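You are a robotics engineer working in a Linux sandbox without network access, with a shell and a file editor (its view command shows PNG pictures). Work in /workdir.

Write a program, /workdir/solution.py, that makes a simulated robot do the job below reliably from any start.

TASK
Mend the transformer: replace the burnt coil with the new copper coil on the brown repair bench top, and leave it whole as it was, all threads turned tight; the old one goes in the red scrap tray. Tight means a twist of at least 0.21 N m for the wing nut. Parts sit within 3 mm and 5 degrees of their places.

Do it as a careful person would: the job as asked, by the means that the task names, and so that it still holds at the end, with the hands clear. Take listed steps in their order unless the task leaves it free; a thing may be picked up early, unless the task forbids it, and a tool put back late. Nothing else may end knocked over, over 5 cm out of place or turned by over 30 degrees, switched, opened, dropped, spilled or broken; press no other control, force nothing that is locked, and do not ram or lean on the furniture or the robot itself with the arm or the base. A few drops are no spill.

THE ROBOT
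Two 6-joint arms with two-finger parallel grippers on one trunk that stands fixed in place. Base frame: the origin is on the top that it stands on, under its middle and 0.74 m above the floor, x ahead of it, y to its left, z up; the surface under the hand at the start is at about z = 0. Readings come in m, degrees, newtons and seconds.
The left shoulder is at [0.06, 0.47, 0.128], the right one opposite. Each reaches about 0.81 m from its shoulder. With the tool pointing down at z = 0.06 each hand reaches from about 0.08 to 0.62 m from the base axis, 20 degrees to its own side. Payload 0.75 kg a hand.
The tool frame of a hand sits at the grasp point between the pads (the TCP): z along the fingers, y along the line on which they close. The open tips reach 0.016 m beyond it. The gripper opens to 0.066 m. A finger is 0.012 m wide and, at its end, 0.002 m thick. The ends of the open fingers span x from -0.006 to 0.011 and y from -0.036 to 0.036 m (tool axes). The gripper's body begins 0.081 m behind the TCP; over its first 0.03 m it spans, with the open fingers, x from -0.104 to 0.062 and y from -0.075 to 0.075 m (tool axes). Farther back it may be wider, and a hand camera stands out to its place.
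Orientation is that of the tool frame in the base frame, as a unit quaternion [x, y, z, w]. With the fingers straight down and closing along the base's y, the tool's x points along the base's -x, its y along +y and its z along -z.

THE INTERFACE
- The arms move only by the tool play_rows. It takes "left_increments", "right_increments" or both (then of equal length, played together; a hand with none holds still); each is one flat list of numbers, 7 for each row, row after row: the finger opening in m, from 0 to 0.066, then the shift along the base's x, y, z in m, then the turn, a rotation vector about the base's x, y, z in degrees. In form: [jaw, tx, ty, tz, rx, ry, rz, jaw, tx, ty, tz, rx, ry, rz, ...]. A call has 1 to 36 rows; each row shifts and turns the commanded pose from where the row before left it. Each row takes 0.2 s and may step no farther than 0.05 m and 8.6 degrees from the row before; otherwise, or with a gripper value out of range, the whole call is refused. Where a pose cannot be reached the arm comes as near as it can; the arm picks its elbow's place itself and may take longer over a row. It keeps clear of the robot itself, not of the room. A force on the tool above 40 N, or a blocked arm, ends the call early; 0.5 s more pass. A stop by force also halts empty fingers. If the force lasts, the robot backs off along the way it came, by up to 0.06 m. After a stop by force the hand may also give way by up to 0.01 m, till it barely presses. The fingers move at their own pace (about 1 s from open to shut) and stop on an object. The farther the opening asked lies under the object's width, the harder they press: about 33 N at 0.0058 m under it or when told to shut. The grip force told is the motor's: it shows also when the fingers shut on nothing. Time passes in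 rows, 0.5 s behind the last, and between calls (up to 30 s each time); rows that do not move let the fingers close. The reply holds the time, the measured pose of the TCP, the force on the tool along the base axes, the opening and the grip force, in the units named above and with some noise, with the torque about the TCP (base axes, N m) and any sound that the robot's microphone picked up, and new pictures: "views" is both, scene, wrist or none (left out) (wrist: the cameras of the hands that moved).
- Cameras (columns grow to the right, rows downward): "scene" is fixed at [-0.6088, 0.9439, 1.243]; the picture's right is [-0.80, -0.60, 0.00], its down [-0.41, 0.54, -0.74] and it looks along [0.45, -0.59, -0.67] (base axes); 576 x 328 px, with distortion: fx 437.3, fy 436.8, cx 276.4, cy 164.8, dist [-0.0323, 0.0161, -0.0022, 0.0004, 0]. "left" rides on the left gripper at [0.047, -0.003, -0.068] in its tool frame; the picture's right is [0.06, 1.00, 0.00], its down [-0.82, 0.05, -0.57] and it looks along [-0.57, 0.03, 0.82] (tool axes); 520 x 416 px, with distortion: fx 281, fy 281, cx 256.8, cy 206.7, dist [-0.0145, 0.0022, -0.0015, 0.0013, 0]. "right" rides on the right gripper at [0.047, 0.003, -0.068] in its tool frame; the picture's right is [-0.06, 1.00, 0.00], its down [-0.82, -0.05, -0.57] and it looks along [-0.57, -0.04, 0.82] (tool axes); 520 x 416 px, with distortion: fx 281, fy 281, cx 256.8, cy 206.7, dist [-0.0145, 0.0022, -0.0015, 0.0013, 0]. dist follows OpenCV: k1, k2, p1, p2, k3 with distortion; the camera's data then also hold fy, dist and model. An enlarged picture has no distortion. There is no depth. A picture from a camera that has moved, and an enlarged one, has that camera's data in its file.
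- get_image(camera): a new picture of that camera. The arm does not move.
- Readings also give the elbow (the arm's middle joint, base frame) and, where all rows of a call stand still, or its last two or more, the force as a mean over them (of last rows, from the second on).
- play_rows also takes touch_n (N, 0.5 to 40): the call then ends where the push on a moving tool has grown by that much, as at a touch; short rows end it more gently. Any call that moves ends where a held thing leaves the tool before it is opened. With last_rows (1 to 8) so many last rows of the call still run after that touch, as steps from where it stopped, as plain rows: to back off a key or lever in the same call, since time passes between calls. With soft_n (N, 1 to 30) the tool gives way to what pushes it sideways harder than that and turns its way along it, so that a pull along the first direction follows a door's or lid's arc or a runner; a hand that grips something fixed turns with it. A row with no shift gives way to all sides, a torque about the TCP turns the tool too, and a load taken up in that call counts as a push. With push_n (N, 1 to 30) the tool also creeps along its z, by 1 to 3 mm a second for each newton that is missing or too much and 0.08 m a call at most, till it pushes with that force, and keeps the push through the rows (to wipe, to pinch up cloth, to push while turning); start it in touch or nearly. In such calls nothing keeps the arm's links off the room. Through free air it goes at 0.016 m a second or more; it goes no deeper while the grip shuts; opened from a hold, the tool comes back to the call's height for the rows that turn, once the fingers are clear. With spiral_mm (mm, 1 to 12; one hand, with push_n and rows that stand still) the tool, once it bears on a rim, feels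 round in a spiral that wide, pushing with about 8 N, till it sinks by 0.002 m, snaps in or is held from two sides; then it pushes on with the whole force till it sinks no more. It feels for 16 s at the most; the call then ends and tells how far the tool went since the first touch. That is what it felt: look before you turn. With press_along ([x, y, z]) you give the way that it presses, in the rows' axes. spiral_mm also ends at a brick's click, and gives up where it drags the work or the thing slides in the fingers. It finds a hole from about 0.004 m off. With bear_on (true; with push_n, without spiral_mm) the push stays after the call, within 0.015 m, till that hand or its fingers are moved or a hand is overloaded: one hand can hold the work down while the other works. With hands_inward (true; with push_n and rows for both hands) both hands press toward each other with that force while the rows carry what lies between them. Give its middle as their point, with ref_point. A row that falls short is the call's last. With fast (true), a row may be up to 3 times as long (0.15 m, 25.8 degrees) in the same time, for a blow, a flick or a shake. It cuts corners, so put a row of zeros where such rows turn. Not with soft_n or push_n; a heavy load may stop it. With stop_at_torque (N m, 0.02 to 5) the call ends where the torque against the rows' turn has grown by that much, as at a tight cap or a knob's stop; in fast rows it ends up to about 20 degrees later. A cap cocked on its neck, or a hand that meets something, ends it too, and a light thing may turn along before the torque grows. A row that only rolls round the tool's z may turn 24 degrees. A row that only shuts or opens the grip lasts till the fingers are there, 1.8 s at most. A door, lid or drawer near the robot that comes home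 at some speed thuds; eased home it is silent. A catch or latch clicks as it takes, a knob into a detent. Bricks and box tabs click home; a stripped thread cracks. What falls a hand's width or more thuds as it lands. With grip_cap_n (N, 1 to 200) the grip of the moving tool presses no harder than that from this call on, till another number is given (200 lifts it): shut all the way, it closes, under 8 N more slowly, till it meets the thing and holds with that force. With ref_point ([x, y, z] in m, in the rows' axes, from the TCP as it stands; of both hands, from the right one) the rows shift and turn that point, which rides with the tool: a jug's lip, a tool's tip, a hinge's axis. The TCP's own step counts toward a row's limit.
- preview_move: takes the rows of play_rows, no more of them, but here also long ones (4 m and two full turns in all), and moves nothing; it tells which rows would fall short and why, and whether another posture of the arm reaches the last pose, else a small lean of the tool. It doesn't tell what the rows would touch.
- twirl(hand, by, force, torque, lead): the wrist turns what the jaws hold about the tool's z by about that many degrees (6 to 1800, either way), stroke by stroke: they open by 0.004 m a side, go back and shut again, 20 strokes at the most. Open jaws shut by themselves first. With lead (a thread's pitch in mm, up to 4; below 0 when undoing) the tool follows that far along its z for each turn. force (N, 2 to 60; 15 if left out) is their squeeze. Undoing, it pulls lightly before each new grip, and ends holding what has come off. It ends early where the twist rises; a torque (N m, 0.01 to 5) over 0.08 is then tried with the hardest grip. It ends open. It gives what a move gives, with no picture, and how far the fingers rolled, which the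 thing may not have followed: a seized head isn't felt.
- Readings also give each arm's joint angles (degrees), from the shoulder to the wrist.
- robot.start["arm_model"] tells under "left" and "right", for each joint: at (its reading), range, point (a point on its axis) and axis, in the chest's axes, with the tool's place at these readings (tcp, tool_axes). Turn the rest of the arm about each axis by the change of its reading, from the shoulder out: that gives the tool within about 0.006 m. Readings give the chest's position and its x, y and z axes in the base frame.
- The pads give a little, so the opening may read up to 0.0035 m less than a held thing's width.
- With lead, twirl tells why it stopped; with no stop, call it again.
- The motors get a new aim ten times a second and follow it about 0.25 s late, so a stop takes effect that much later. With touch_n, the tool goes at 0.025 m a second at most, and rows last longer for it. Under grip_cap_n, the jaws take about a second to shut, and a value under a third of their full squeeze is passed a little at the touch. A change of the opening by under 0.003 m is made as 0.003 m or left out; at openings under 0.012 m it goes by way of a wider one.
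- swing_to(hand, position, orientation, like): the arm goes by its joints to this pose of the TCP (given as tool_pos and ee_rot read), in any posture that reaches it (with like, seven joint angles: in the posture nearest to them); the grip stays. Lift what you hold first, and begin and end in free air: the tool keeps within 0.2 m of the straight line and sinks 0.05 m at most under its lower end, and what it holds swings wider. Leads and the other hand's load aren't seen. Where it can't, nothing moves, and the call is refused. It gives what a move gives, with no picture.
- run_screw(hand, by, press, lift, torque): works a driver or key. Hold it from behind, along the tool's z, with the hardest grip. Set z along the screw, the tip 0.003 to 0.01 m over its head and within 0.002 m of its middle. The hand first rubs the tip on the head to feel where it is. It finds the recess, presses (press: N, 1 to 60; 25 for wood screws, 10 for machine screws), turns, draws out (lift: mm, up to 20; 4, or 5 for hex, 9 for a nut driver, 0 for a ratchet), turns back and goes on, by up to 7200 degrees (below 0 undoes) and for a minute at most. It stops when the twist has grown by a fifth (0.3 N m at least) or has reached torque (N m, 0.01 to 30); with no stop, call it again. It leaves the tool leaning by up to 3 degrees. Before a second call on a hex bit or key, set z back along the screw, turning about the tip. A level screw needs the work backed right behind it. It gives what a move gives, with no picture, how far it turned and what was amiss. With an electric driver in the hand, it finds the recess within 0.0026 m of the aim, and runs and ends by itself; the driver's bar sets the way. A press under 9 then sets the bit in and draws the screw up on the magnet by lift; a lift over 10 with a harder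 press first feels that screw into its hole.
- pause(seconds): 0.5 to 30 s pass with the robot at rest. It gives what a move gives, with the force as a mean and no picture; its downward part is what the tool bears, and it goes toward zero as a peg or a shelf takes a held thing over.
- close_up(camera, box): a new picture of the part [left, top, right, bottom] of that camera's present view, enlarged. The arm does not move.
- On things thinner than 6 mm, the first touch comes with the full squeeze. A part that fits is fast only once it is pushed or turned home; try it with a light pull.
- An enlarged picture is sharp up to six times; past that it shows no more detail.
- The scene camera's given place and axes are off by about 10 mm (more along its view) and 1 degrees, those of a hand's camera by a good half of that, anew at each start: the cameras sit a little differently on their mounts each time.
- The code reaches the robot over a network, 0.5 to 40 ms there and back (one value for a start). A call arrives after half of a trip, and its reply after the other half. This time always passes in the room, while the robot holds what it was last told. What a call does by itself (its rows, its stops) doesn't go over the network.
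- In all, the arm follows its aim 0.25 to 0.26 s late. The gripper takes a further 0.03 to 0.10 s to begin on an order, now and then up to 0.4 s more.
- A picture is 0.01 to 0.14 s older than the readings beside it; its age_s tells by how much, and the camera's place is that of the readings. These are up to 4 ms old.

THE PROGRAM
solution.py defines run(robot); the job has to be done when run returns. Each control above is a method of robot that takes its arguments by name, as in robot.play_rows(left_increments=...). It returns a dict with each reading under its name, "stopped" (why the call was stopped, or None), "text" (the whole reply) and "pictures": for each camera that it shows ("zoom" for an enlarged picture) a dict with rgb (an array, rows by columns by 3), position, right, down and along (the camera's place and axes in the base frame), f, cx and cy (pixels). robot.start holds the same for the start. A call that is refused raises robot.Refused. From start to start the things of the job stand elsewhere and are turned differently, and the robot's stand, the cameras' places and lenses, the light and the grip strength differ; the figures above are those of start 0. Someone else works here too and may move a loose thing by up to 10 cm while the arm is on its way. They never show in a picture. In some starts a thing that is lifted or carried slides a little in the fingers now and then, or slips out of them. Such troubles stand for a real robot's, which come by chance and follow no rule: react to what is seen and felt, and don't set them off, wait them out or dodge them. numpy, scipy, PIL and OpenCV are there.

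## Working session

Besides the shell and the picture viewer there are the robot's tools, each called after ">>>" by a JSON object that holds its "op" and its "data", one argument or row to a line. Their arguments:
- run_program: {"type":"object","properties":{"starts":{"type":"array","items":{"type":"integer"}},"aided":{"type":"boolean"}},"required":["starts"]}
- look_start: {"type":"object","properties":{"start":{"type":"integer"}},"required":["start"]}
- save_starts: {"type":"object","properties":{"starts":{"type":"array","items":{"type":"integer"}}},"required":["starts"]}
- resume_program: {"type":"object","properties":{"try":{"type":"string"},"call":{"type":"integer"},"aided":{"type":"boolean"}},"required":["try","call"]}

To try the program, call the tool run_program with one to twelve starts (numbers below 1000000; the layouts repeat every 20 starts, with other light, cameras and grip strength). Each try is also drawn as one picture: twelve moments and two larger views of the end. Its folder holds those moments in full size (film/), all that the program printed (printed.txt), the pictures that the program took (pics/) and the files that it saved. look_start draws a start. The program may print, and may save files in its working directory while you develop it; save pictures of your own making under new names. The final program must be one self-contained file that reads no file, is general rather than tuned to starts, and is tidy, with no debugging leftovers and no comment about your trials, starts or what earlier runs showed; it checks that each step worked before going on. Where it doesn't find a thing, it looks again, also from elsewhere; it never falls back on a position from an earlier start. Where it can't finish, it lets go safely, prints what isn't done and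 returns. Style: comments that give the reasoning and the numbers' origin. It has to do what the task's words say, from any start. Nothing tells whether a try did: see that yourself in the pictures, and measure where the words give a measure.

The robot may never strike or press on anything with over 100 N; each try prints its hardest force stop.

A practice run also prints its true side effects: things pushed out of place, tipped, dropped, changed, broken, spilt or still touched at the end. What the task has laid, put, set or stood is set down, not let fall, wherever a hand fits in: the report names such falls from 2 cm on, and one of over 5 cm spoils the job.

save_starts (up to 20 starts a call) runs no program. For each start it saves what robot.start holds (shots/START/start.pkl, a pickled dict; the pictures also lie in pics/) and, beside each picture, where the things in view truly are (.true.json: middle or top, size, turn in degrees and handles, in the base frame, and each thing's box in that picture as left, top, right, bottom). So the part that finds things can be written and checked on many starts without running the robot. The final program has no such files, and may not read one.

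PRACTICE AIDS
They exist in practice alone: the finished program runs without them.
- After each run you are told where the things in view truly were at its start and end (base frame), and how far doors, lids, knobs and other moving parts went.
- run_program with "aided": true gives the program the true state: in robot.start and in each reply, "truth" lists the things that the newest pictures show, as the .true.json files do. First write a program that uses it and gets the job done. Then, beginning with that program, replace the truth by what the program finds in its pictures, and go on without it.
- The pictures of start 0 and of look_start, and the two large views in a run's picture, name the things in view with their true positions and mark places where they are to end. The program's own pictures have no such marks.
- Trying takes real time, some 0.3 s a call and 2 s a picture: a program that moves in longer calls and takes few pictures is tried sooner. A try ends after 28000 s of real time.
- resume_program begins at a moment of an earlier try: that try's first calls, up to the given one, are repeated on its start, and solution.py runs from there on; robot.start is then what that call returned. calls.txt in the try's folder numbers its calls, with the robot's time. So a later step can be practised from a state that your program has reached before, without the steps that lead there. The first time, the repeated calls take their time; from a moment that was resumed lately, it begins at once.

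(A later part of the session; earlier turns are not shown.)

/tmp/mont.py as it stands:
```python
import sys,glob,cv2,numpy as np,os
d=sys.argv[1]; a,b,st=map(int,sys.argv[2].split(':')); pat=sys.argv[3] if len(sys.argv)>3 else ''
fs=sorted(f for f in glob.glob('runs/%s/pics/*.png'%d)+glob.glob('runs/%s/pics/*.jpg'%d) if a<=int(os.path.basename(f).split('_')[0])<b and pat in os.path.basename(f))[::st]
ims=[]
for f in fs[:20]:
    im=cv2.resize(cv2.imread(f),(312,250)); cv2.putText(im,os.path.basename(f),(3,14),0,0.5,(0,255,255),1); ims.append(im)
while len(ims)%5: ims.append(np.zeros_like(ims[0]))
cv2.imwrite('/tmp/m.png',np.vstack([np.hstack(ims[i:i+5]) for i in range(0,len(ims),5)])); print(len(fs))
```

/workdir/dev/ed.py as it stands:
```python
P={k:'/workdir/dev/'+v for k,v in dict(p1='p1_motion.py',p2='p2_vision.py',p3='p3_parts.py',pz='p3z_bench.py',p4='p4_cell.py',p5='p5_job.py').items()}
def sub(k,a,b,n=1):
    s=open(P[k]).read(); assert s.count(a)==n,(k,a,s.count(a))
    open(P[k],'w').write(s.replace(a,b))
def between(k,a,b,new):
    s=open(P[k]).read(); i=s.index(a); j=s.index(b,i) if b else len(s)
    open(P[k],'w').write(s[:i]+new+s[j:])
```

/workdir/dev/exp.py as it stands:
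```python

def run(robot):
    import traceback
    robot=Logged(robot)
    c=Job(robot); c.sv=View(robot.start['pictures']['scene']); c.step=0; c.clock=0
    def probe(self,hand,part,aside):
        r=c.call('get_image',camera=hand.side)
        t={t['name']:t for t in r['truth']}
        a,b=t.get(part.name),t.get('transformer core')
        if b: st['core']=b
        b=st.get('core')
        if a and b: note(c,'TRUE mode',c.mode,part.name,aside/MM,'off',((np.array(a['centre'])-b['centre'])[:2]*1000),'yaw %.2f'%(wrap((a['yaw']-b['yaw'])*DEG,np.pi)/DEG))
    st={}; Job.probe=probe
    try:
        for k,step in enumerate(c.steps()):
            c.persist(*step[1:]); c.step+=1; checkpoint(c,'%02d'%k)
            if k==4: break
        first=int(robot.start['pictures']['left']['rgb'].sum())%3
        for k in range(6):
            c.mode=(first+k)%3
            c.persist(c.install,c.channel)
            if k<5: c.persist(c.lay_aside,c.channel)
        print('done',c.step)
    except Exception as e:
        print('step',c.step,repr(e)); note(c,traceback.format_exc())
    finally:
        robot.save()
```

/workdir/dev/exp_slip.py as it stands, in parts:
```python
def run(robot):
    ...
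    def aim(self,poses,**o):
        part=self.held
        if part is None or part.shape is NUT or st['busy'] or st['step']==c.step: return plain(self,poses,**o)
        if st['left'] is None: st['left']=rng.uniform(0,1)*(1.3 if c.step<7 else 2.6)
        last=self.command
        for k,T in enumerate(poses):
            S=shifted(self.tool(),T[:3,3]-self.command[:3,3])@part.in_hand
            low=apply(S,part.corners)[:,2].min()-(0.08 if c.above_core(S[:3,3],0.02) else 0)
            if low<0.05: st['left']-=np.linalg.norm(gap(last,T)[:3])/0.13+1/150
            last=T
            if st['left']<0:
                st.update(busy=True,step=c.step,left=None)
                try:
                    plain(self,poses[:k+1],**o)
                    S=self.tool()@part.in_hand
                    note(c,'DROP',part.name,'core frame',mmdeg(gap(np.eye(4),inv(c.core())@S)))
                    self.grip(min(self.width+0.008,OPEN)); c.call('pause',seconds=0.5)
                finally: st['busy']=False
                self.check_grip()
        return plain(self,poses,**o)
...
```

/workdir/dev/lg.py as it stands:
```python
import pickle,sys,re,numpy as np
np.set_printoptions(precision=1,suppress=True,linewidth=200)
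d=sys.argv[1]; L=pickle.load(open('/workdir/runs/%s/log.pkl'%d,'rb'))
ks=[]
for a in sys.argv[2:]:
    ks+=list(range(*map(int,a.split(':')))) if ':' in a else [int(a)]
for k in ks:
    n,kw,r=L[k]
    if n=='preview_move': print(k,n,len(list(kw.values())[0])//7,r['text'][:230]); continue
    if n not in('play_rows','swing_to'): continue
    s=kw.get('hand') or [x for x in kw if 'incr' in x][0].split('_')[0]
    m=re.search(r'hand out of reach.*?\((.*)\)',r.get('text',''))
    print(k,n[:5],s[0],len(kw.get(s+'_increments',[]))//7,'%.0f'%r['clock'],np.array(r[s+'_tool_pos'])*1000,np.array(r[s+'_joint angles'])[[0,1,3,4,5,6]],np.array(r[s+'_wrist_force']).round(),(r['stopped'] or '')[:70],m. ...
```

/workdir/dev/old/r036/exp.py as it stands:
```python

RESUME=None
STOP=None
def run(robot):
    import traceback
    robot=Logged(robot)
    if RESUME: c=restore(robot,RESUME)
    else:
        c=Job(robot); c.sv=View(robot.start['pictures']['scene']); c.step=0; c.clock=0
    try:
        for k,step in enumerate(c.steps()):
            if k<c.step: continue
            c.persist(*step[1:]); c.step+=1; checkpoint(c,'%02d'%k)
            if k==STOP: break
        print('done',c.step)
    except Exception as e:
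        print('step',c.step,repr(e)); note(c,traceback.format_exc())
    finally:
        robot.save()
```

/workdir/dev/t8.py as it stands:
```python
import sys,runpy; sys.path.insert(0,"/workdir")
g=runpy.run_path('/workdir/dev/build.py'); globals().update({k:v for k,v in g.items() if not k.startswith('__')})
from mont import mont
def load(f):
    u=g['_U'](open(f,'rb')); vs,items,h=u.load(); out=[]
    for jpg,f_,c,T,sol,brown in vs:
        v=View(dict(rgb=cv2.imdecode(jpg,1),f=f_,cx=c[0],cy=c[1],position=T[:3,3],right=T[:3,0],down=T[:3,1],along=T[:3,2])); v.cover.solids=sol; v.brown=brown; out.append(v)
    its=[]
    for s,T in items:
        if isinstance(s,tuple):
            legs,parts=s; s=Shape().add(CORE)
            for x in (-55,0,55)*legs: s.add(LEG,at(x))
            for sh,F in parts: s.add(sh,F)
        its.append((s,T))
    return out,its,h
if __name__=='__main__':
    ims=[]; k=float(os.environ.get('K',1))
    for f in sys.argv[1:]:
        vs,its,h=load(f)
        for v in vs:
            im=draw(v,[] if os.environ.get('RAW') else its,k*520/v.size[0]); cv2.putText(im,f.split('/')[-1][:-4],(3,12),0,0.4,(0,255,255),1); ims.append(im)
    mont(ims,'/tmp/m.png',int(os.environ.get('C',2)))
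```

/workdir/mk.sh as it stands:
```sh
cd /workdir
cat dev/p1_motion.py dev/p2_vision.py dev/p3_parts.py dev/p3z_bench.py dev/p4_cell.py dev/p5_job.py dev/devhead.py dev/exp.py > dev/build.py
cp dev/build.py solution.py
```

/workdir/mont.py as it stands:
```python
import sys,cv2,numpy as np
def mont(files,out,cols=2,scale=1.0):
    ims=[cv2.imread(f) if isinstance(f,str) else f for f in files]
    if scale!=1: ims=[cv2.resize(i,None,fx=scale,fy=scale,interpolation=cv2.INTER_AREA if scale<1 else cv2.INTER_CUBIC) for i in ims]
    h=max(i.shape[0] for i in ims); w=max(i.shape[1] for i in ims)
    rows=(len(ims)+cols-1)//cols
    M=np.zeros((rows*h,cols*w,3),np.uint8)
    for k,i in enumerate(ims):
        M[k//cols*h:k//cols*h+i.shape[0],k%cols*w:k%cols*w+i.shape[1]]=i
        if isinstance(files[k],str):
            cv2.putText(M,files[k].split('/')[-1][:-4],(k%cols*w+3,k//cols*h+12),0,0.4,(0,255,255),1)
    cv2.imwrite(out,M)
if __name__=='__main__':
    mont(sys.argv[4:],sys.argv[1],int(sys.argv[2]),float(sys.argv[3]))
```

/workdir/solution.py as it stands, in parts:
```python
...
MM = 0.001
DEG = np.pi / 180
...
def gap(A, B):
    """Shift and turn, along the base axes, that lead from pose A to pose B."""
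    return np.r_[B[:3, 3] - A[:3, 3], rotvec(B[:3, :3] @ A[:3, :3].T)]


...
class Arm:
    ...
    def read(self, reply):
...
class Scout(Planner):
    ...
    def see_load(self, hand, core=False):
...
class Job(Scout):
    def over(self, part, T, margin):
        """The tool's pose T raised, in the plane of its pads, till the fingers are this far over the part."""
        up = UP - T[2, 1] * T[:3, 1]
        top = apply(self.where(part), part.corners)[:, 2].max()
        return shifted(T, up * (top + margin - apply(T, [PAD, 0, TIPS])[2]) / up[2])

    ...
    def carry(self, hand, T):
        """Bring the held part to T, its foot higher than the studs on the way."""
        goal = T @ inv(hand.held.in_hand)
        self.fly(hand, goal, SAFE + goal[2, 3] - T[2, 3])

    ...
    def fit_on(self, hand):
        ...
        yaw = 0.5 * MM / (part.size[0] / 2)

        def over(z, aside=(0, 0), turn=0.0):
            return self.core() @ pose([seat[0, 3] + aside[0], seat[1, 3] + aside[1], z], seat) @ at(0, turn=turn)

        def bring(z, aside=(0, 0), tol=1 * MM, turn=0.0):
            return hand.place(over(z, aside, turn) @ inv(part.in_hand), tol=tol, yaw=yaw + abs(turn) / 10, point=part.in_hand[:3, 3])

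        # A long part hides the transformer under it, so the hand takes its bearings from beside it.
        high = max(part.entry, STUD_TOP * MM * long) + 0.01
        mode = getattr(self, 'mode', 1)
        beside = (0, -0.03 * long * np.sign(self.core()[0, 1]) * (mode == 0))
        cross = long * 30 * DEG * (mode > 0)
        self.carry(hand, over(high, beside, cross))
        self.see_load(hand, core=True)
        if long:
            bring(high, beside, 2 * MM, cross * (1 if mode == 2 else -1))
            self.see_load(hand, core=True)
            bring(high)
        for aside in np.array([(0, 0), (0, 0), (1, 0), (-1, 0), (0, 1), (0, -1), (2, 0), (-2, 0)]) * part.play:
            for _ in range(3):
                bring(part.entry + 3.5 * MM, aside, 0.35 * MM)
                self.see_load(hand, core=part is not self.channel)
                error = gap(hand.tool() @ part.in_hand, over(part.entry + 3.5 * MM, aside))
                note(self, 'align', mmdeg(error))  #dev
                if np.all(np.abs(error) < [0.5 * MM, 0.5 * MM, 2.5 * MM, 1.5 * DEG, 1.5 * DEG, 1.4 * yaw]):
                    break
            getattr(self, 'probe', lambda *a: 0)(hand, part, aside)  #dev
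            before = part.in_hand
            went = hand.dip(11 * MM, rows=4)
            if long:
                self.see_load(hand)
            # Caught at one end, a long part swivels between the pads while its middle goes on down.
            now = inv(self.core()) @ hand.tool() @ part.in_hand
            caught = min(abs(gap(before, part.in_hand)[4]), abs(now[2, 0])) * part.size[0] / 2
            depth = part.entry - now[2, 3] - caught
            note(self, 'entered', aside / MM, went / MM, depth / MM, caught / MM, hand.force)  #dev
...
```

```bash
cd /workdir/dev; cat > /tmp/e1.py <<'EOF'
from ed import *
between('p5', "        mode = getattr(self, 'mode', 1)", "        for aside in np.array([(0, 0), (0, 0)", """        self.carry(hand, over(high, turn=45 * DEG * long))
        self.see_load(hand, core=True)
        if long:
            bring(high, tol=2 * MM, turn=-45 * DEG)
            self.see_load(hand, core=True)
            bring(high)
""")
sub('p5', "        # A long part hides the transformer under it, so the hand takes its bearings from beside it.\n",
 "        # A long part hides the transformer under it, so the hand takes its bearings with the part held crosswise.\n")
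sub('p5', "            getattr(self, 'probe', lambda *a: 0)(hand, part, aside)  #dev\n", "")
EOF
PYTHONPATH=. python3 /tmp/e1.py
python3 - <<'EOF'
s=open('exp_slip.py').read()
s=s.replace("if low<0.05: st['left']-=np.linalg.norm(gap(last,T)[:3])/0.13+1/150","st['left']-=np.linalg.norm(gap(last,T)[:3])/(0.2 if low<0.06 else 0.7)+np.linalg.norm(gap(last,T)[3:])/8+1/300")
s=s.replace("(1.3 if c.step<7 else 2.6)","(1.8 if c.step<7 else 2.2)")
open('exp_slip.py','w').write(s)
EOF
cp exp_slip.py exp.py; cd ..; sh mk.sh; python3 -c "import runpy;runpy.run_path('solution.py')"
```

```text
(no output)
```

>>> {"op": "run_program", "data": {
  "starts": [0,2,5,6,11,19],
  "aided": true
}}

```text
start 0: the program ran to its end; ended at 1206 s after 981 calls; force stops 0; side effects: trafo burnt was dropped, not set down; picture: runs/048_start0/film.png
truly, at the start (base frame, m): copper coil middle [0.155, 0.015, 0.056], turned -90.0 degrees; copper coil middle [0.031, -0.209, 0.03], turned -157.0 degrees; copper coil middle [0.155, -0.095, 0.056], turned -90.0 degrees; clamp channel middle [0.155, -0.04, 0.093], turned -90.0 degrees; burnt coil middle [0.155, -0.04, 0.056], turned -90.0 degrees; red scrap tray top [0.185, 0.235, 0.004], turned -90.0 degrees; leaflet middle [0.392, -0.133, 0.133], turned -88.0 degrees; red scrap tray middle [0.185, 0.235, 0.015], turned -90.0 degrees; transformer core middle [0.155, -0.04, 0.057], turned -90.0 degrees
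truly, at the end (base frame, m): copper coil middle [0.155, 0.015, 0.056], turned -90.0 degrees; copper coil middle [0.052, -0.081, 0.026], turned 121.0 degrees; copper coil middle [0.155, -0.095, 0.056], turned -89.0 degrees; laminated bar middle [-0.101, -0.179, 0.008], turned -60.0 degrees; clamp channel middle [-0.202, -0.28, 0.006], turned -72.0 degrees; wing nut middle [0.044, 0.154, 0.009], turned -157.0 degrees; burnt coil middle [0.184, 0.233, 0.027], turned -117.0 degrees; red scrap tray top [0.185, 0.235, 0.004], turned -90.0 degrees; transformer core middle [0.155, -0.04, 0.057], turned -90.0 degrees; red scrap tray middle [0.185, 0.235, 0.015], turned -90.0 degrees; yellow wound tooth middle [-0.111, -0.298, 0.034], turned -84.0 degrees; leaflet middle [0.392, -0.133, 0.133], turned -88.0 degrees
step 7 Failed('too many mishaps')

start 2: the program ran to its end; ended at 938 s after 648 calls; force stops 0; side effects: none; picture: runs/048_start2/film.png
truly, at the start (base frame, m): copper coil middle [0.155, 0.015, 0.056], turned -90.0 degrees; copper coil middle [0.077, -0.316, 0.03], turned -47.0 degrees; copper coil middle [0.155, -0.095, 0.056], turned -90.0 degrees; laminated bar middle [0.155, -0.04, 0.088], turned -90.0 degrees; clamp channel middle [0.155, -0.04, 0.093], turned -90.0 degrees; wing nut middle [0.155, 0.046, 0.107], turned -90.0 degrees; wing nut middle [0.155, -0.126, 0.107], turned -90.0 degrees; burnt coil middle [0.155, -0.04, 0.056], turned -90.0 degrees; red scrap tray top [0.185, 0.235, 0.004], turned -90.0 degrees; leaflet middle [0.4, -0.2, 0.133], turned -76.0 degrees; transformer core middle [0.155, -0.04, 0.057], turned -90.0 degrees; red scrap tray middle [0.185, 0.235, 0.015], turned -90.0 degrees
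truly, at the end (base frame, m): copper coil middle [0.155, 0.015, 0.056], turned -90.0 degrees; copper coil middle [0.155, -0.04, 0.056], turned -89.0 degrees; copper coil middle [0.155, -0.095, 0.056], turned -90.0 degrees; laminated bar middle [0.154, -0.041, 0.088], turned -90.0 degrees; clamp channel middle [0.244, -0.022, 0.006], turned -77.0 degrees; wing nut middle [0.043, 0.175, 0.009], turned -2.0 degrees; wing nut middle [0.034, -0.196, 0.009], turned 5.0 degrees; burnt coil middle [0.19, 0.231, 0.034], turned -61.0 degrees; red scrap tray top [0.185, 0.235, 0.004], turned -90.0 degrees; transformer core middle [0.155, -0.04, 0.057], turned -90.0 degrees; red scrap tray middle [0.185, 0.235, 0.015], turned -90.0 degrees; leaflet middle [0.404, -0.2, 0.133], turned -77.0 degrees; yellow wound tooth middle [-0.115, -0.3, 0.034], turned -84.0 degrees
step 9 Failed('no hand can get at the clamp channel')

start 5: the program ran to its end; ended at 1013 s after 720 calls; force stops 0; side effects: none; picture: runs/048_start5/film.png
truly, at the start (base frame, m): copper coil middle [0.205, 0.065, 0.056], turned -90.0 degrees; copper coil middle [0.317, -0.06, 0.03], turned -166.0 degrees; copper coil middle [0.205, -0.045, 0.056], turned -90.0 degrees; laminated bar middle [0.205, 0.01, 0.088], turned -90.0 degrees; clamp channel middle [0.205, 0.01, 0.093], turned -90.0 degrees; wing nut middle [0.205, 0.096, 0.107], turned -90.0 degrees; wing nut middle [0.205, -0.076, 0.107], turned -90.0 degrees; burnt coil middle [0.205, 0.01, 0.056], turned -90.0 degrees; red scrap tray top [0.235, 0.285, 0.004], turned -90.0 degrees; transformer core middle [0.205, 0.01, 0.057], turned -90.0 degrees; leaflet middle [0.482, -0.03, 0.133], turned -83.0 degrees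; red scrap tray middle [0.235, 0.285, 0.015], turned -90.0 degrees
truly, at the end (base frame, m): copper coil middle [0.205, 0.065, 0.056], turned -90.0 degrees; copper coil middle [0.205, 0.01, 0.056], turned 90.0 degrees; copper coil middle [0.205, -0.045, 0.056], turned -90.0 degrees; clamp channel middle [0.206, 0.009, 0.094], turned -90.0 degrees; wing nut middle [0.076, 0.153, 0.009], turned -179.0 degrees; wing nut middle [0.106, -0.158, 0.009], turned -7.0 degrees; burnt coil middle [0.233, 0.285, 0.034], turned -48.0 degrees; red scrap tray top [0.235, 0.285, 0.004], turned -90.0 degrees; transformer core middle [0.205, 0.01, 0.057], turned -90.0 degrees; leaflet middle [0.483, -0.031, 0.133], turned -84.0 degrees; yellow wound tooth middle [-0.065, -0.25, 0.034], turned -84.0 degrees; red scrap tray middle [0.235, 0.285, 0.015], turned -90.0 degrees
done 10

start 6: the program ran to its end; ended at 555 s after 374 calls; force stops 0; side effects: none; picture: runs/048_start6/film.png
truly, at the start (base frame, m): copper coil middle [0.155, 0.065, 0.056], turned -90.0 degrees; copper coil middle [0.107, -0.167, 0.03], turned 116.0 degrees; copper coil middle [0.155, -0.045, 0.056], turned -90.0 degrees; clamp channel middle [0.155, 0.01, 0.093], turned -90.0 degrees; wing nut middle [0.155, 0.096, 0.107], turned -90.0 degrees; wing nut middle [0.155, -0.076, 0.107], turned -90.0 degrees; burnt coil middle [0.155, 0.01, 0.056], turned -90.0 degrees; red scrap tray top [0.185, 0.285, 0.004], turned -90.0 degrees; red scrap tray middle [0.185, 0.285, 0.015], turned -90.0 degrees; transformer core middle [0.155, 0.01, 0.057], turned -90.0 degrees; leaflet middle [0.366, -0.168, 0.133], turned -102.0 degrees
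truly, at the end (base frame, m): copper coil middle [0.155, 0.065, 0.056], turned -90.0 degrees; copper coil middle [0.107, -0.167, 0.03], turned 116.0 degrees; copper coil middle [0.155, -0.045, 0.056], turned -90.0 degrees; laminated bar middle [0.141, 0.061, 0.097], turned -86.0 degrees; clamp channel middle [0.071, 0.108, 0.006], turned -94.0 degrees; wing nut middle [-0.001, 0.176, 0.009], turned 171.0 degrees; wing nut middle [-0.035, -0.152, 0.009], turned 42.0 degrees; burnt coil middle [0.155, 0.01, 0.056], turned -90.0 degrees; red scrap tray top [0.185, 0.285, 0.004], turned -90.0 degrees; transformer core middle [0.155, 0.01, 0.057], turned -90.0 degrees; red scrap tray middle [0.185, 0.285, 0.015], turned -90.0 degrees; leaflet middle [0.366, -0.168, 0.133], turned -102.0 degrees; yellow wound tooth middle [-0.115, -0.25, 0.034], turned -84.0 degrees
step 5 Failed('no hand can get at the laminated bar')

start 11: the program ran to its end; ended at 1230 s after 893 calls; force stops 1, the hardest at 40 N; side effects: trafo burnt was dropped, not set down; trafo clamp was dropped, not set down; trafo yoke was dropped, not set down; picture: runs/048_start11/film.png
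truly, at the start (base frame, m): copper coil middle [0.155, 0.015, 0.056], turned -90.0 degrees; copper coil middle [-0.037, -0.133, 0.03], turned 14.0 degrees; copper coil middle [0.155, -0.095, 0.056], turned -90.0 degrees; laminated bar middle [0.155, -0.04, 0.088], turned -90.0 degrees; clamp channel middle [0.155, -0.04, 0.093], turned -90.0 degrees; wing nut middle [0.155, 0.046, 0.107], turned -90.0 degrees; wing nut middle [0.155, -0.126, 0.107], turned -90.0 degrees; burnt coil middle [0.155, -0.04, 0.056], turned -90.0 degrees; red scrap tray top [0.185, 0.235, 0.004], turned -90.0 degrees; leaflet middle [0.353, -0.127, 0.133], turned -100.0 degrees; red scrap tray middle [0.185, 0.235, 0.015], turned -90.0 degrees; transformer core middle [0.155, -0.04, 0.057], turned -90.0 degrees
truly, at the end (base frame, m): copper coil middle [0.155, 0.015, 0.056], turned -89.0 degrees; copper coil middle [0.155, -0.04, 0.056], turned -90.0 degrees; copper coil middle [0.155, -0.095, 0.056], turned -90.0 degrees; laminated bar middle [0.155, -0.041, 0.088], turned -90.0 degrees; clamp channel middle [0.463, -0.405, 0.006], turned 163.0 degrees; wing nut middle [0.035, 0.151, 0.009], turned -157.0 degrees; wing nut middle [0.035, -0.221, 0.009], turned 6.0 degrees; burnt coil middle [0.183, 0.238, 0.034], turned -59.0 degrees; red scrap tray top [0.185, 0.235, 0.004], turned -90.0 degrees; red scrap tray middle [0.185, 0.235, 0.015], turned -90.0 degrees; leaflet middle [0.353, -0.127, 0.133], turned -100.0 degrees; transformer core middle [0.155, -0.04, 0.057], turned -90.0 degrees
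step 9 Failed('the way of the right hand is blocked')

start 19: the program ran to its end; ended at 850 s after 565 calls; force stops 0; side effects: none; picture: runs/048_start19/film.png
truly, at the start (base frame, m): copper coil middle [0.105, 0.015, 0.056], turned -90.0 degrees; copper coil middle [0.04, -0.221, 0.03], turned -54.0 degrees; copper coil middle [0.105, -0.095, 0.056], turned -90.0 degrees; laminated bar middle [0.105, -0.04, 0.088], turned -90.0 degrees; clamp channel middle [0.105, -0.04, 0.093], turned -90.0 degrees; wing nut middle [0.105, 0.046, 0.107], turned -90.0 degrees; wing nut middle [0.105, -0.126, 0.107], turned -90.0 degrees; burnt coil middle [0.105, -0.04, 0.056], turned -90.0 degrees; red scrap tray top [0.135, 0.235, 0.004], turned -90.0 degrees; leaflet middle [0.276, -0.168, 0.133], turned -93.0 degrees; red scrap tray middle [0.135, 0.235, 0.015], turned -90.0 degrees; transformer core middle [0.105, -0.04, 0.057], turned -90.0 degrees
truly, at the end (base frame, m): copper coil middle [0.116, 0.015, 0.056], turned -94.0 degrees; copper coil middle [0.112, -0.04, 0.056], turned -94.0 degrees; copper coil middle [0.108, -0.095, 0.056], turned -94.0 degrees; laminated bar middle [0.07, 0.046, 0.012], turned -99.0 degrees; clamp channel middle [-0.195, -0.139, 0.006], turned -53.0 degrees; wing nut middle [-0.005, 0.161, 0.009], turned 145.0 degrees; wing nut middle [-0.063, -0.156, 0.009], turned 48.0 degrees; burnt coil middle [0.134, 0.237, 0.034], turned -73.0 degrees; red scrap tray top [0.135, 0.235, 0.004], turned -90.0 degrees; transformer core middle [0.112, -0.04, 0.057], turned -94.0 degrees; red scrap tray middle [0.135, 0.235, 0.015], turned -90.0 degrees; leaflet middle [0.276, -0.168, 0.133], turned -93.0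 degrees; yellow wound tooth middle [-0.165, -0.3, 0.034], turned -84.0 degrees
step 8 Failed('no hand can get at the laminated bar')
```

```bash
cd /workdir; for d in runs/048_*; do echo == $d; grep "MISHAP\|LOCATED\|STOPPED\|ASTRAY\|DROP\|PLAN\|FAILED\|MAKESHIFT" $d/notes.txt | sed 's/ was .*//; s/core frame//; s/others.*//; s/\.[0-9]*//g' | cut -c1-110 | sed 's/  */ /g' | grep -v "MISHAP Missing" | head -24; done
```

```text
== runs/048_start0
[325 483] DROP clamp channel [ 209 -308 136 -0 0 29]
[336 499] LOCATED clamp channel False [-193 -289 19 14 -8 -73]
[356 524] DROP laminated bar [ 17 -4 139 -0 1 -0]
[367 540] LOCATED laminated bar False [ 136 -42 82 -7 5 -105]
[420 606] DROP burnt coil [-221 -13 151 0 -0 9]
[431 621] LOCATED burnt coil False [178 205 27 -78 -62 -79]
[448 648] DROP new coil [ 72 -12 135 -0 0 179]
[459 665] LOCATED new coil False [ 24 -93 26 52 92 90]
[460 665] plan new coil #0 33 right MAKESHIFT twist 117 tilt 44 lean 135 across 90 
[483 727] LOCATED new coil False [ 23 -95 25 52 91 91 ]
[484 727] plan new coil #0 35 right MAKESHIFT twist -62 tilt 45 lean 135 across -90 
[505 765] LOCATED new coil False [ 23 -94 26 52 91 91]
[508 765] plan new coil #2 40 right MAKESHIFT twist 117 tilt 45 lean 135 across 90 
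[531 813] LOCATED new coil False [ 23 -94 26 52 91 91]
[533 813] plan new coil #1 38 right MAKESHIFT twist 117 tilt 30 lean 120 across 90 
[561 866] LOCATED new coil False [ 23 -94 25 52 91 91]
[580 878] plan new coil #16 45 right MAKESHIFT twist -62 tilt 45 lean 135 across -90 
[605 915] LOCATED new coil False [ 23 -94 25 52 91 91]
[630 927] plan new coil #22 50 right MAKESHIFT twist 117 tilt 45 lean 135 across 90 
[655 969] LOCATED new coil False [ 23 -94 26 52 91 91]
[686 980] plan new coil #28 55 right MAKESHIFT twist -62 tilt 45 lean 135 across -90 
[709 1016] LOCATED new coil False [ 23 -94 26 52 90 91]
[744 1028] plan new coil #32 60 right MAKESHIFT twist 117 tilt 45 lean 135 across 90 
[768 1068] LOCATED new coil False [ 23 -94 26 52 91 91 ]
== runs/048_start11
[329 485] DROP clamp channel [-0 -0 93 0 0 -0]
[340 502] LOCATED clamp channel True [162 -35 86 -0 -0 -90]
[395 584] DROP laminated bar [138 -81 138 0 0 -64]
[406 602] LOCATED laminated bar False [ 76 -181 -0 -0 -11 -168 ]
[426 640] DROP burnt coil [-67 -13 139 0 -0 -0]
[437 657] LOCATED burnt coil False [ 93 6 59 -179 2 -4]
[438 657] plan burnt coil #0 32 left MAKESHIFT twist 83 tilt 2 lean 175 across 180 
[453 696] MISHAP Crooked scrap ['']
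[473 720] plan burnt coil #0 33 left MAKESHIFT twist 88 tilt 35 lean 145 across 90 
[487 738] MISHAP Crooked scrap ['']
[507 758] plan burnt coil #0 39 left MAKESHIFT twist 76 tilt 10 lean 100 across 90 
[521 774] MISHAP Crooked scrap ['']
[544 795] plan burnt coil #2 47 left MAKESHIFT twist 25 tilt 0 lean 90 across 90 
[558 811] MISHAP Crooked scrap ['']
[577 830] plan burnt coil #0 52 left MAKESHIFT twist 0 tilt 30 lean 60 across 90 
[592 847] MISHAP Crooked scrap ['']
[662 941] LOCATED new coil False [-122 -73 -1 0 0 9]
[663 941] plan new coil #0 25 right MAKESHIFT twist -15 tilt 31 lean 30 across 90 
[678 962] MISHAP Crooked install ['']
[690 974] DROP new coil [ 92 -203 2 0 -0 32]
[715 996] LOCATED new coil False [ -43 -128 0 -0 -0 -57 ]
[775 1080] DROP laminated bar [ -0 2 125 0 -0 141]
[786 1098] LOCATED laminated bar True [163 -35 84 0 0 50]
[853 1197] DROP clamp channel [319 177 285 0 0 -64]
== runs/048_start19
[330 497] DROP clamp channel [ -1 0 114 -0 0 0]
[341 513] LOCATED clamp channel True [108 -39 87 0 -0 -89]
[394 578] DROP laminated bar [-92 -8 138 0 -0 0 ]
[405 595] LOCATED laminated bar False [170 -23 22 -2 -9 -93 ]
[420 633] DROP burnt coil [ 0 -0 31 -0 -0 -0 ]
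[433 658] LOCATED burnt coil True [110 -39 25 -0 0 -92]
[488 728] DROP new coil [ 22 -2 135 -0 -0 -179]
[499 744] LOCATED new coil False [ 49 -74 24 39 -85 48]
[500 744] plan new coil #0 17 right MAKESHIFT twist -38 tilt 31 lean 60 across -0 
[512 786] MISHAP Crooked install ['']
[565 850] NO PLAN [706 707 707 715 717 723 734 738]
== runs/048_start2
[347 516] DROP clamp channel [136 -53 137 0 0 1]
[358 533] LOCATED clamp channel False [ 86 -174 -1 -0 -1 -92]
[378 569] DROP laminated bar [ 177 -246 138 -0 0 18]
[389 586] LOCATED laminated bar False [ -87 -216 -5 2 1 -72]
[409 614] DROP burnt coil [ 3 2 116 0 -0 0]
[422 636] LOCATED burnt coil False [157 -38 75 1 22 -88]
[467 686] plan new coil #5 17 right MAKESHIFT twist -41 tilt 25 lean 25 across -90 
[481 702] MISHAP Crooked install ['']
[493 714] DROP new coil [ 196 -335 1 2 -0 -94]
[504 734] LOCATED new coil False [-176 -234 -1 -1 -0 174]
[555 809] DROP laminated bar [ -0 -0 126 0 0 44]
[566 829] LOCATED laminated bar False [176 -46 84 8 -4 -15]
[637 919] DROP clamp channel [ 1 2 123 0 -0 34]
[648 938] LOCATED clamp channel False [251 -19 -7 0 -1 -76]
[648 938] NO PLAN [668 669 686 710 720 743 753 757]
== runs/048_start5
[325 473] DROP clamp channel [ 2 -0 121 0 -0 -0]
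[336 489] LOCATED clamp channel True [195 9 105 0 -0 -89]
[383 551] DROP laminated bar [ 2 0 87 0 0 0]
[394 567] LOCATED laminated bar True [195 11 79 1 -0 -89]
[453 638] DROP burnt coil [ 0 0 47 0 -0 0]
[464 655] LOCATED burnt coil True [195 11 24 0 -0 -89]
[516 718] DROP new coil [103 89 198 1 0 103]
[527 739] LOCATED new coil False [340 47 -1 1 -2 -4]
[590 841] DROP laminated bar [266 71 138 0 0 -20 ]
[601 857] LOCATED laminated bar False [ 266 -255 -2 2 1 -109]
[657 930] DROP clamp channel [-193 -205 50 0 -0 -15]
[668 946] LOCATED clamp channel False [ -11 207 -2 -0 0 -104]
== runs/048_start6
[333 484] DROP clamp channel [-93 -20 137 0 -1 0]
[344 501] LOCATED clamp channel False [ 66 111 -10 -0 -0 -94 ]
[363 539] DROP laminated bar [-43 -10 138 -0 -0 0]
[374 555] LOCATED laminated bar False [147 63 90 51 -47 -76]
[374 555] NO PLAN [606 623 670 671]
```

```bash
cd /workdir; awk -F'[][ ]' '$2>=459 && $2<=500' runs/048_start0/notes.txt | grep -v " fly \|spot" | cut -c1-175 | sed 's/  */ /g' | head -14; python3 dev/lg.py 048_start0 466:474 | cut -c1-230; echo; awk -F'[][ ]' '$2>=853' runs/048_start11/notes.txt | grep -v "spot" | cut -c1-150 | sed 's/  */ /g' | head -16;  python3 dev/lg.py 048_start11 853:894 | grep -v preview | cut -c1-230 | head; cd runs/048_start0;  C=4 K=0.66 python3 ../../dev/t8.py $(ls v046*_see.pkl | head -2)
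```

```text
[459 665] LOCATED new coil False [ 24.08 -93.78 26.77 52.3 92.03 90.43] was [ 140.59 -109.66 136.24 -0.39 0.14 88.82]
[460 665] plan new coil #0 33.2 right MAKESHIFT twist 117 tilt 44 lean 135 across 90 others [23046.7, 23037.0, 48.4, 33.2]
[465 695] see new coil 0.88 n838 (1) [-0.07 0.83 -1.39 0.81 -1.13 -0.72]
[468 698] see new coil 0.88 n1023 (1) [-0.11 -0.25 0.16 0.01 0.2 -0.03]
[469 699] ENDED out of reach
[469 699] gripped new coil out of reach 0.0655 0.0 [-0.63 0.33 10.75 -0.06 -0.17 -0.06]
[470 700] ENDED out of reach
[472 703] MISHAP Missing install ['new coil']
[483 727] LOCATED new coil False [ 23.56 -95.06 25.7 52.54 91.33 91.7 ] was [ 23.9 -93.21 25.54 52.38 90.33 90.88]
[484 727] plan new coil #0 35.8 right MAKESHIFT twist -62 tilt 45 lean 135 across -90 others [13269.2, 13234.8, 43.9, 35.8]
[488 736] see new coil 0.91 n770 (1) [ 0. 1.72 -0.28 -0.52 -0.77 -1.2 ]
[491 739] see new coil 0.91 n1067 (1) [ 0.27 0.32 -0.13 0.22 -0.04 0.02]
[492 741] ENDED out of reach
[492 741] gripped new coil out of reach 0.0655 0.1 [-0. -0.39 12.52 -0.32 0.28 0.26]
466 play_ r 6 698 [ 30.4 -91.   64.1] [115.2  11.4 120.3 -53.4  57.3 -57.8] [-1.  2. -1.]  
469 play_ r 7 699 [ 30.6 -91.6  35.7] [115.2  15.2 121.6 -56.   54.3 -52.8] [-2.  2.  5.]  row 4: the arm would meet the robot's body; short by 0.01 m and 0.0 degrees
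470 play_ r 1 700 [ 30.7 -91.8  35.5] [115.2  15.2 121.7 -56.   54.3 -52.8] [-2.  2.  5.]  row 1: the arm would meet the robot's body; short by 0.009 m and 1.0 degrees
471 play_ r 2 701 [ 30.9 -92.   35.2] [115.2  15.3 121.7 -56.   54.3 -52.8] [-2.  2.  5.]  
472 play_ r 8 703 [ 31.  -90.2  69.8] [115.1  10.7 120.  -53.   57.8 -58.7] [-3.  5.  0.]  
473 preview_move 8 every row is in reach

[853 1197] DROP clamp channel core frame [319.46 177.73 285.2 0.17 0.62 -64.76]
[855 1200] GRIP 0.0428 0.0
[855 1200] MISHAP Missing install ['clamp channel']
[856 1200] fly right #0 top 0.304 cost 0.0
[859 1201] fly right #0 top 0.330 cost 0.0
[862 1206] fly right #0 top 0.330 cost 0.0
[864 1213] LOCATED clamp channel False [ 462.05 -404.21 3.94 4.72 -4.9 163.13] was [ 336.21 -357.39 284.71 0.98 0.53 -155.17]
[865 1213] plan clamp channel #0 165.1 right MAKESHIFT twist -25 tilt 24 lean 20 across 180 others [704.5, 182.5, 578.6, 165.1]
[872 1213] fly right #6 top 0.333 cost 7.5
[873 1222] ENDED stopped in row 15 (right hand): the force on the tool passed its limit at 40 N (the readings are from after the stop); the commanded 
[874 1222] STOPPED stopped in row 15 (right hand): the force on the tool passed its limit at 40 N (the readings are from after the stop); the commande
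[881 1224] fly right #0 top 0.301 cost 6.4
[882 1225] ENDED out of reach
[883 1226] STOPPED out of reach
[884 1226] ENDED out of reach
[889 1227] fly right #0 top 0.321 cost 6.4
853 play_ r 23 1197 [ 334.9 -358.8  302.8] [ 23.  -10.3  87.1  -1.4 103.3  -6.2] [ -9.  -4. -10.]  
854 play_ r 2 1198 [ 335.5 -358.3  303.7] [ 23.  -10.3  86.9  -1.4 103.3  -6.4] [-6. -4. -6.]  
857 play_ r 6 1201 [ 332.1 -360.1  267.2] [ 23.3 -11.5  95.2  -2.   97.2  -3.2] [0. 1. 0.]  
860 play_ r 19 1206 [ 333.5 -358.5  325.6] [ 23.2  -8.6  80.8  -1.7 109.1 -78.5] [-3. -0. -6.]  
863 play_ r 34 1213 [ 331.1 -360.9  332. ] [ 23.2  -9.2  80.2  -1.9 109.6  71.5] [-1. -1.  2.]  
873 play_ r 24 1222 [ 454.  -408.2  253.5] [  5.1  22.9  55.9   8.8 120.9  22.5] [-2. -0.  3.] stopped in row 15 (right hand): the force on the tool passed its limit 
874 swing r 0 1222 [ 454.2 -408.1  254.7] [  5.1  22.9  55.7   8.8 121.1  22.7] [6. 1. 4.]  
875 play_ r 5 1224 [ 426.2 -413.6  280.8] [  4.8  17.5  58.9   8.9 123.7  23.1] [-0.  1. -1.]  
882 play_ r 15 1225 [ 427.  -414.7  293.4] [  4.8  17.9  55.6   8.6 125.7  23.7] [-16.  -1. -11.]  row 1: joint 5 at its end (1 is at the shoulder); short by 0.005 m and 0.0 degrees
883 swing r 0 1226 [ 427.1 -414.8  293.5] [  4.8  18.   55.5   8.6 125.7  23.7] [ 2. -0.  3.]  
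```

View /tmp/m.png

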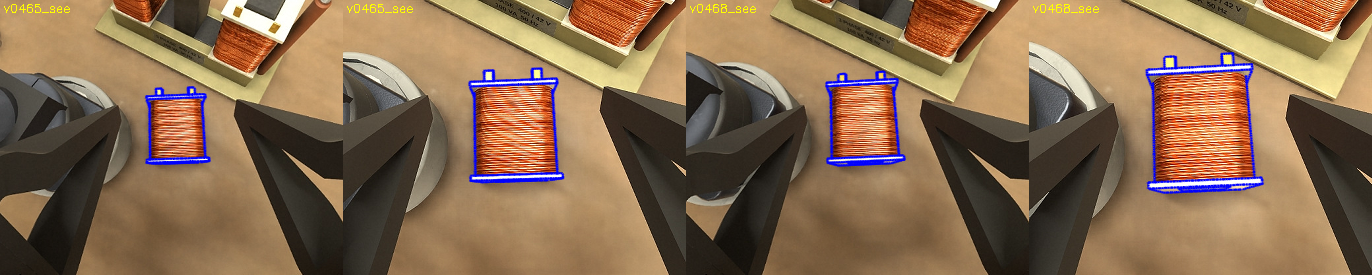

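```bash
cd /workdir; ls; wc -l dev/p*.py; cat mk.sh; cat dev/final.py; cat dev/ed.py
```

```text
dev
mk.sh
mont.py
pics
runs
shots
solution.py
start0
   303 dev/p1_motion.py
   373 dev/p2_vision.py
   106 dev/p3_parts.py
    42 dev/p3z_bench.py
   356 dev/p4_cell.py
   891 dev/p5_job.py
     8 dev/prof.py
  2079 total
cd /workdir
cat dev/p1_motion.py dev/p2_vision.py dev/p3_parts.py dev/p3z_bench.py dev/p4_cell.py dev/p5_job.py dev/devhead.py dev/exp.py > dev/build.py
cp dev/build.py solution.py
import re
src=''.join(open('/workdir/dev/'+f).read() for f in 'p1_motion.py p2_vision.py p3_parts.py p3z_bench.py p4_cell.py p5_job.py'.split())
src=''.join(l for l in src.splitlines(True) if not l.rstrip().endswith('#dev'))
open('/workdir/solution.py','w').write(src)
P={k:'/workdir/dev/'+v for k,v in dict(p1='p1_motion.py',p2='p2_vision.py',p3='p3_parts.py',pz='p3z_bench.py',p4='p4_cell.py',p5='p5_job.py').items()}
def sub(k,a,b,n=1):
    s=open(P[k]).read(); assert s.count(a)==n,(k,a,s.count(a))
    open(P[k],'w').write(s.replace(a,b))
def between(k,a,b,new):
    s=open(P[k]).read(); i=s.index(a); j=s.index(b,i) if b else len(s)
    open(P[k],'w').write(s[:i]+new+s[j:])
```

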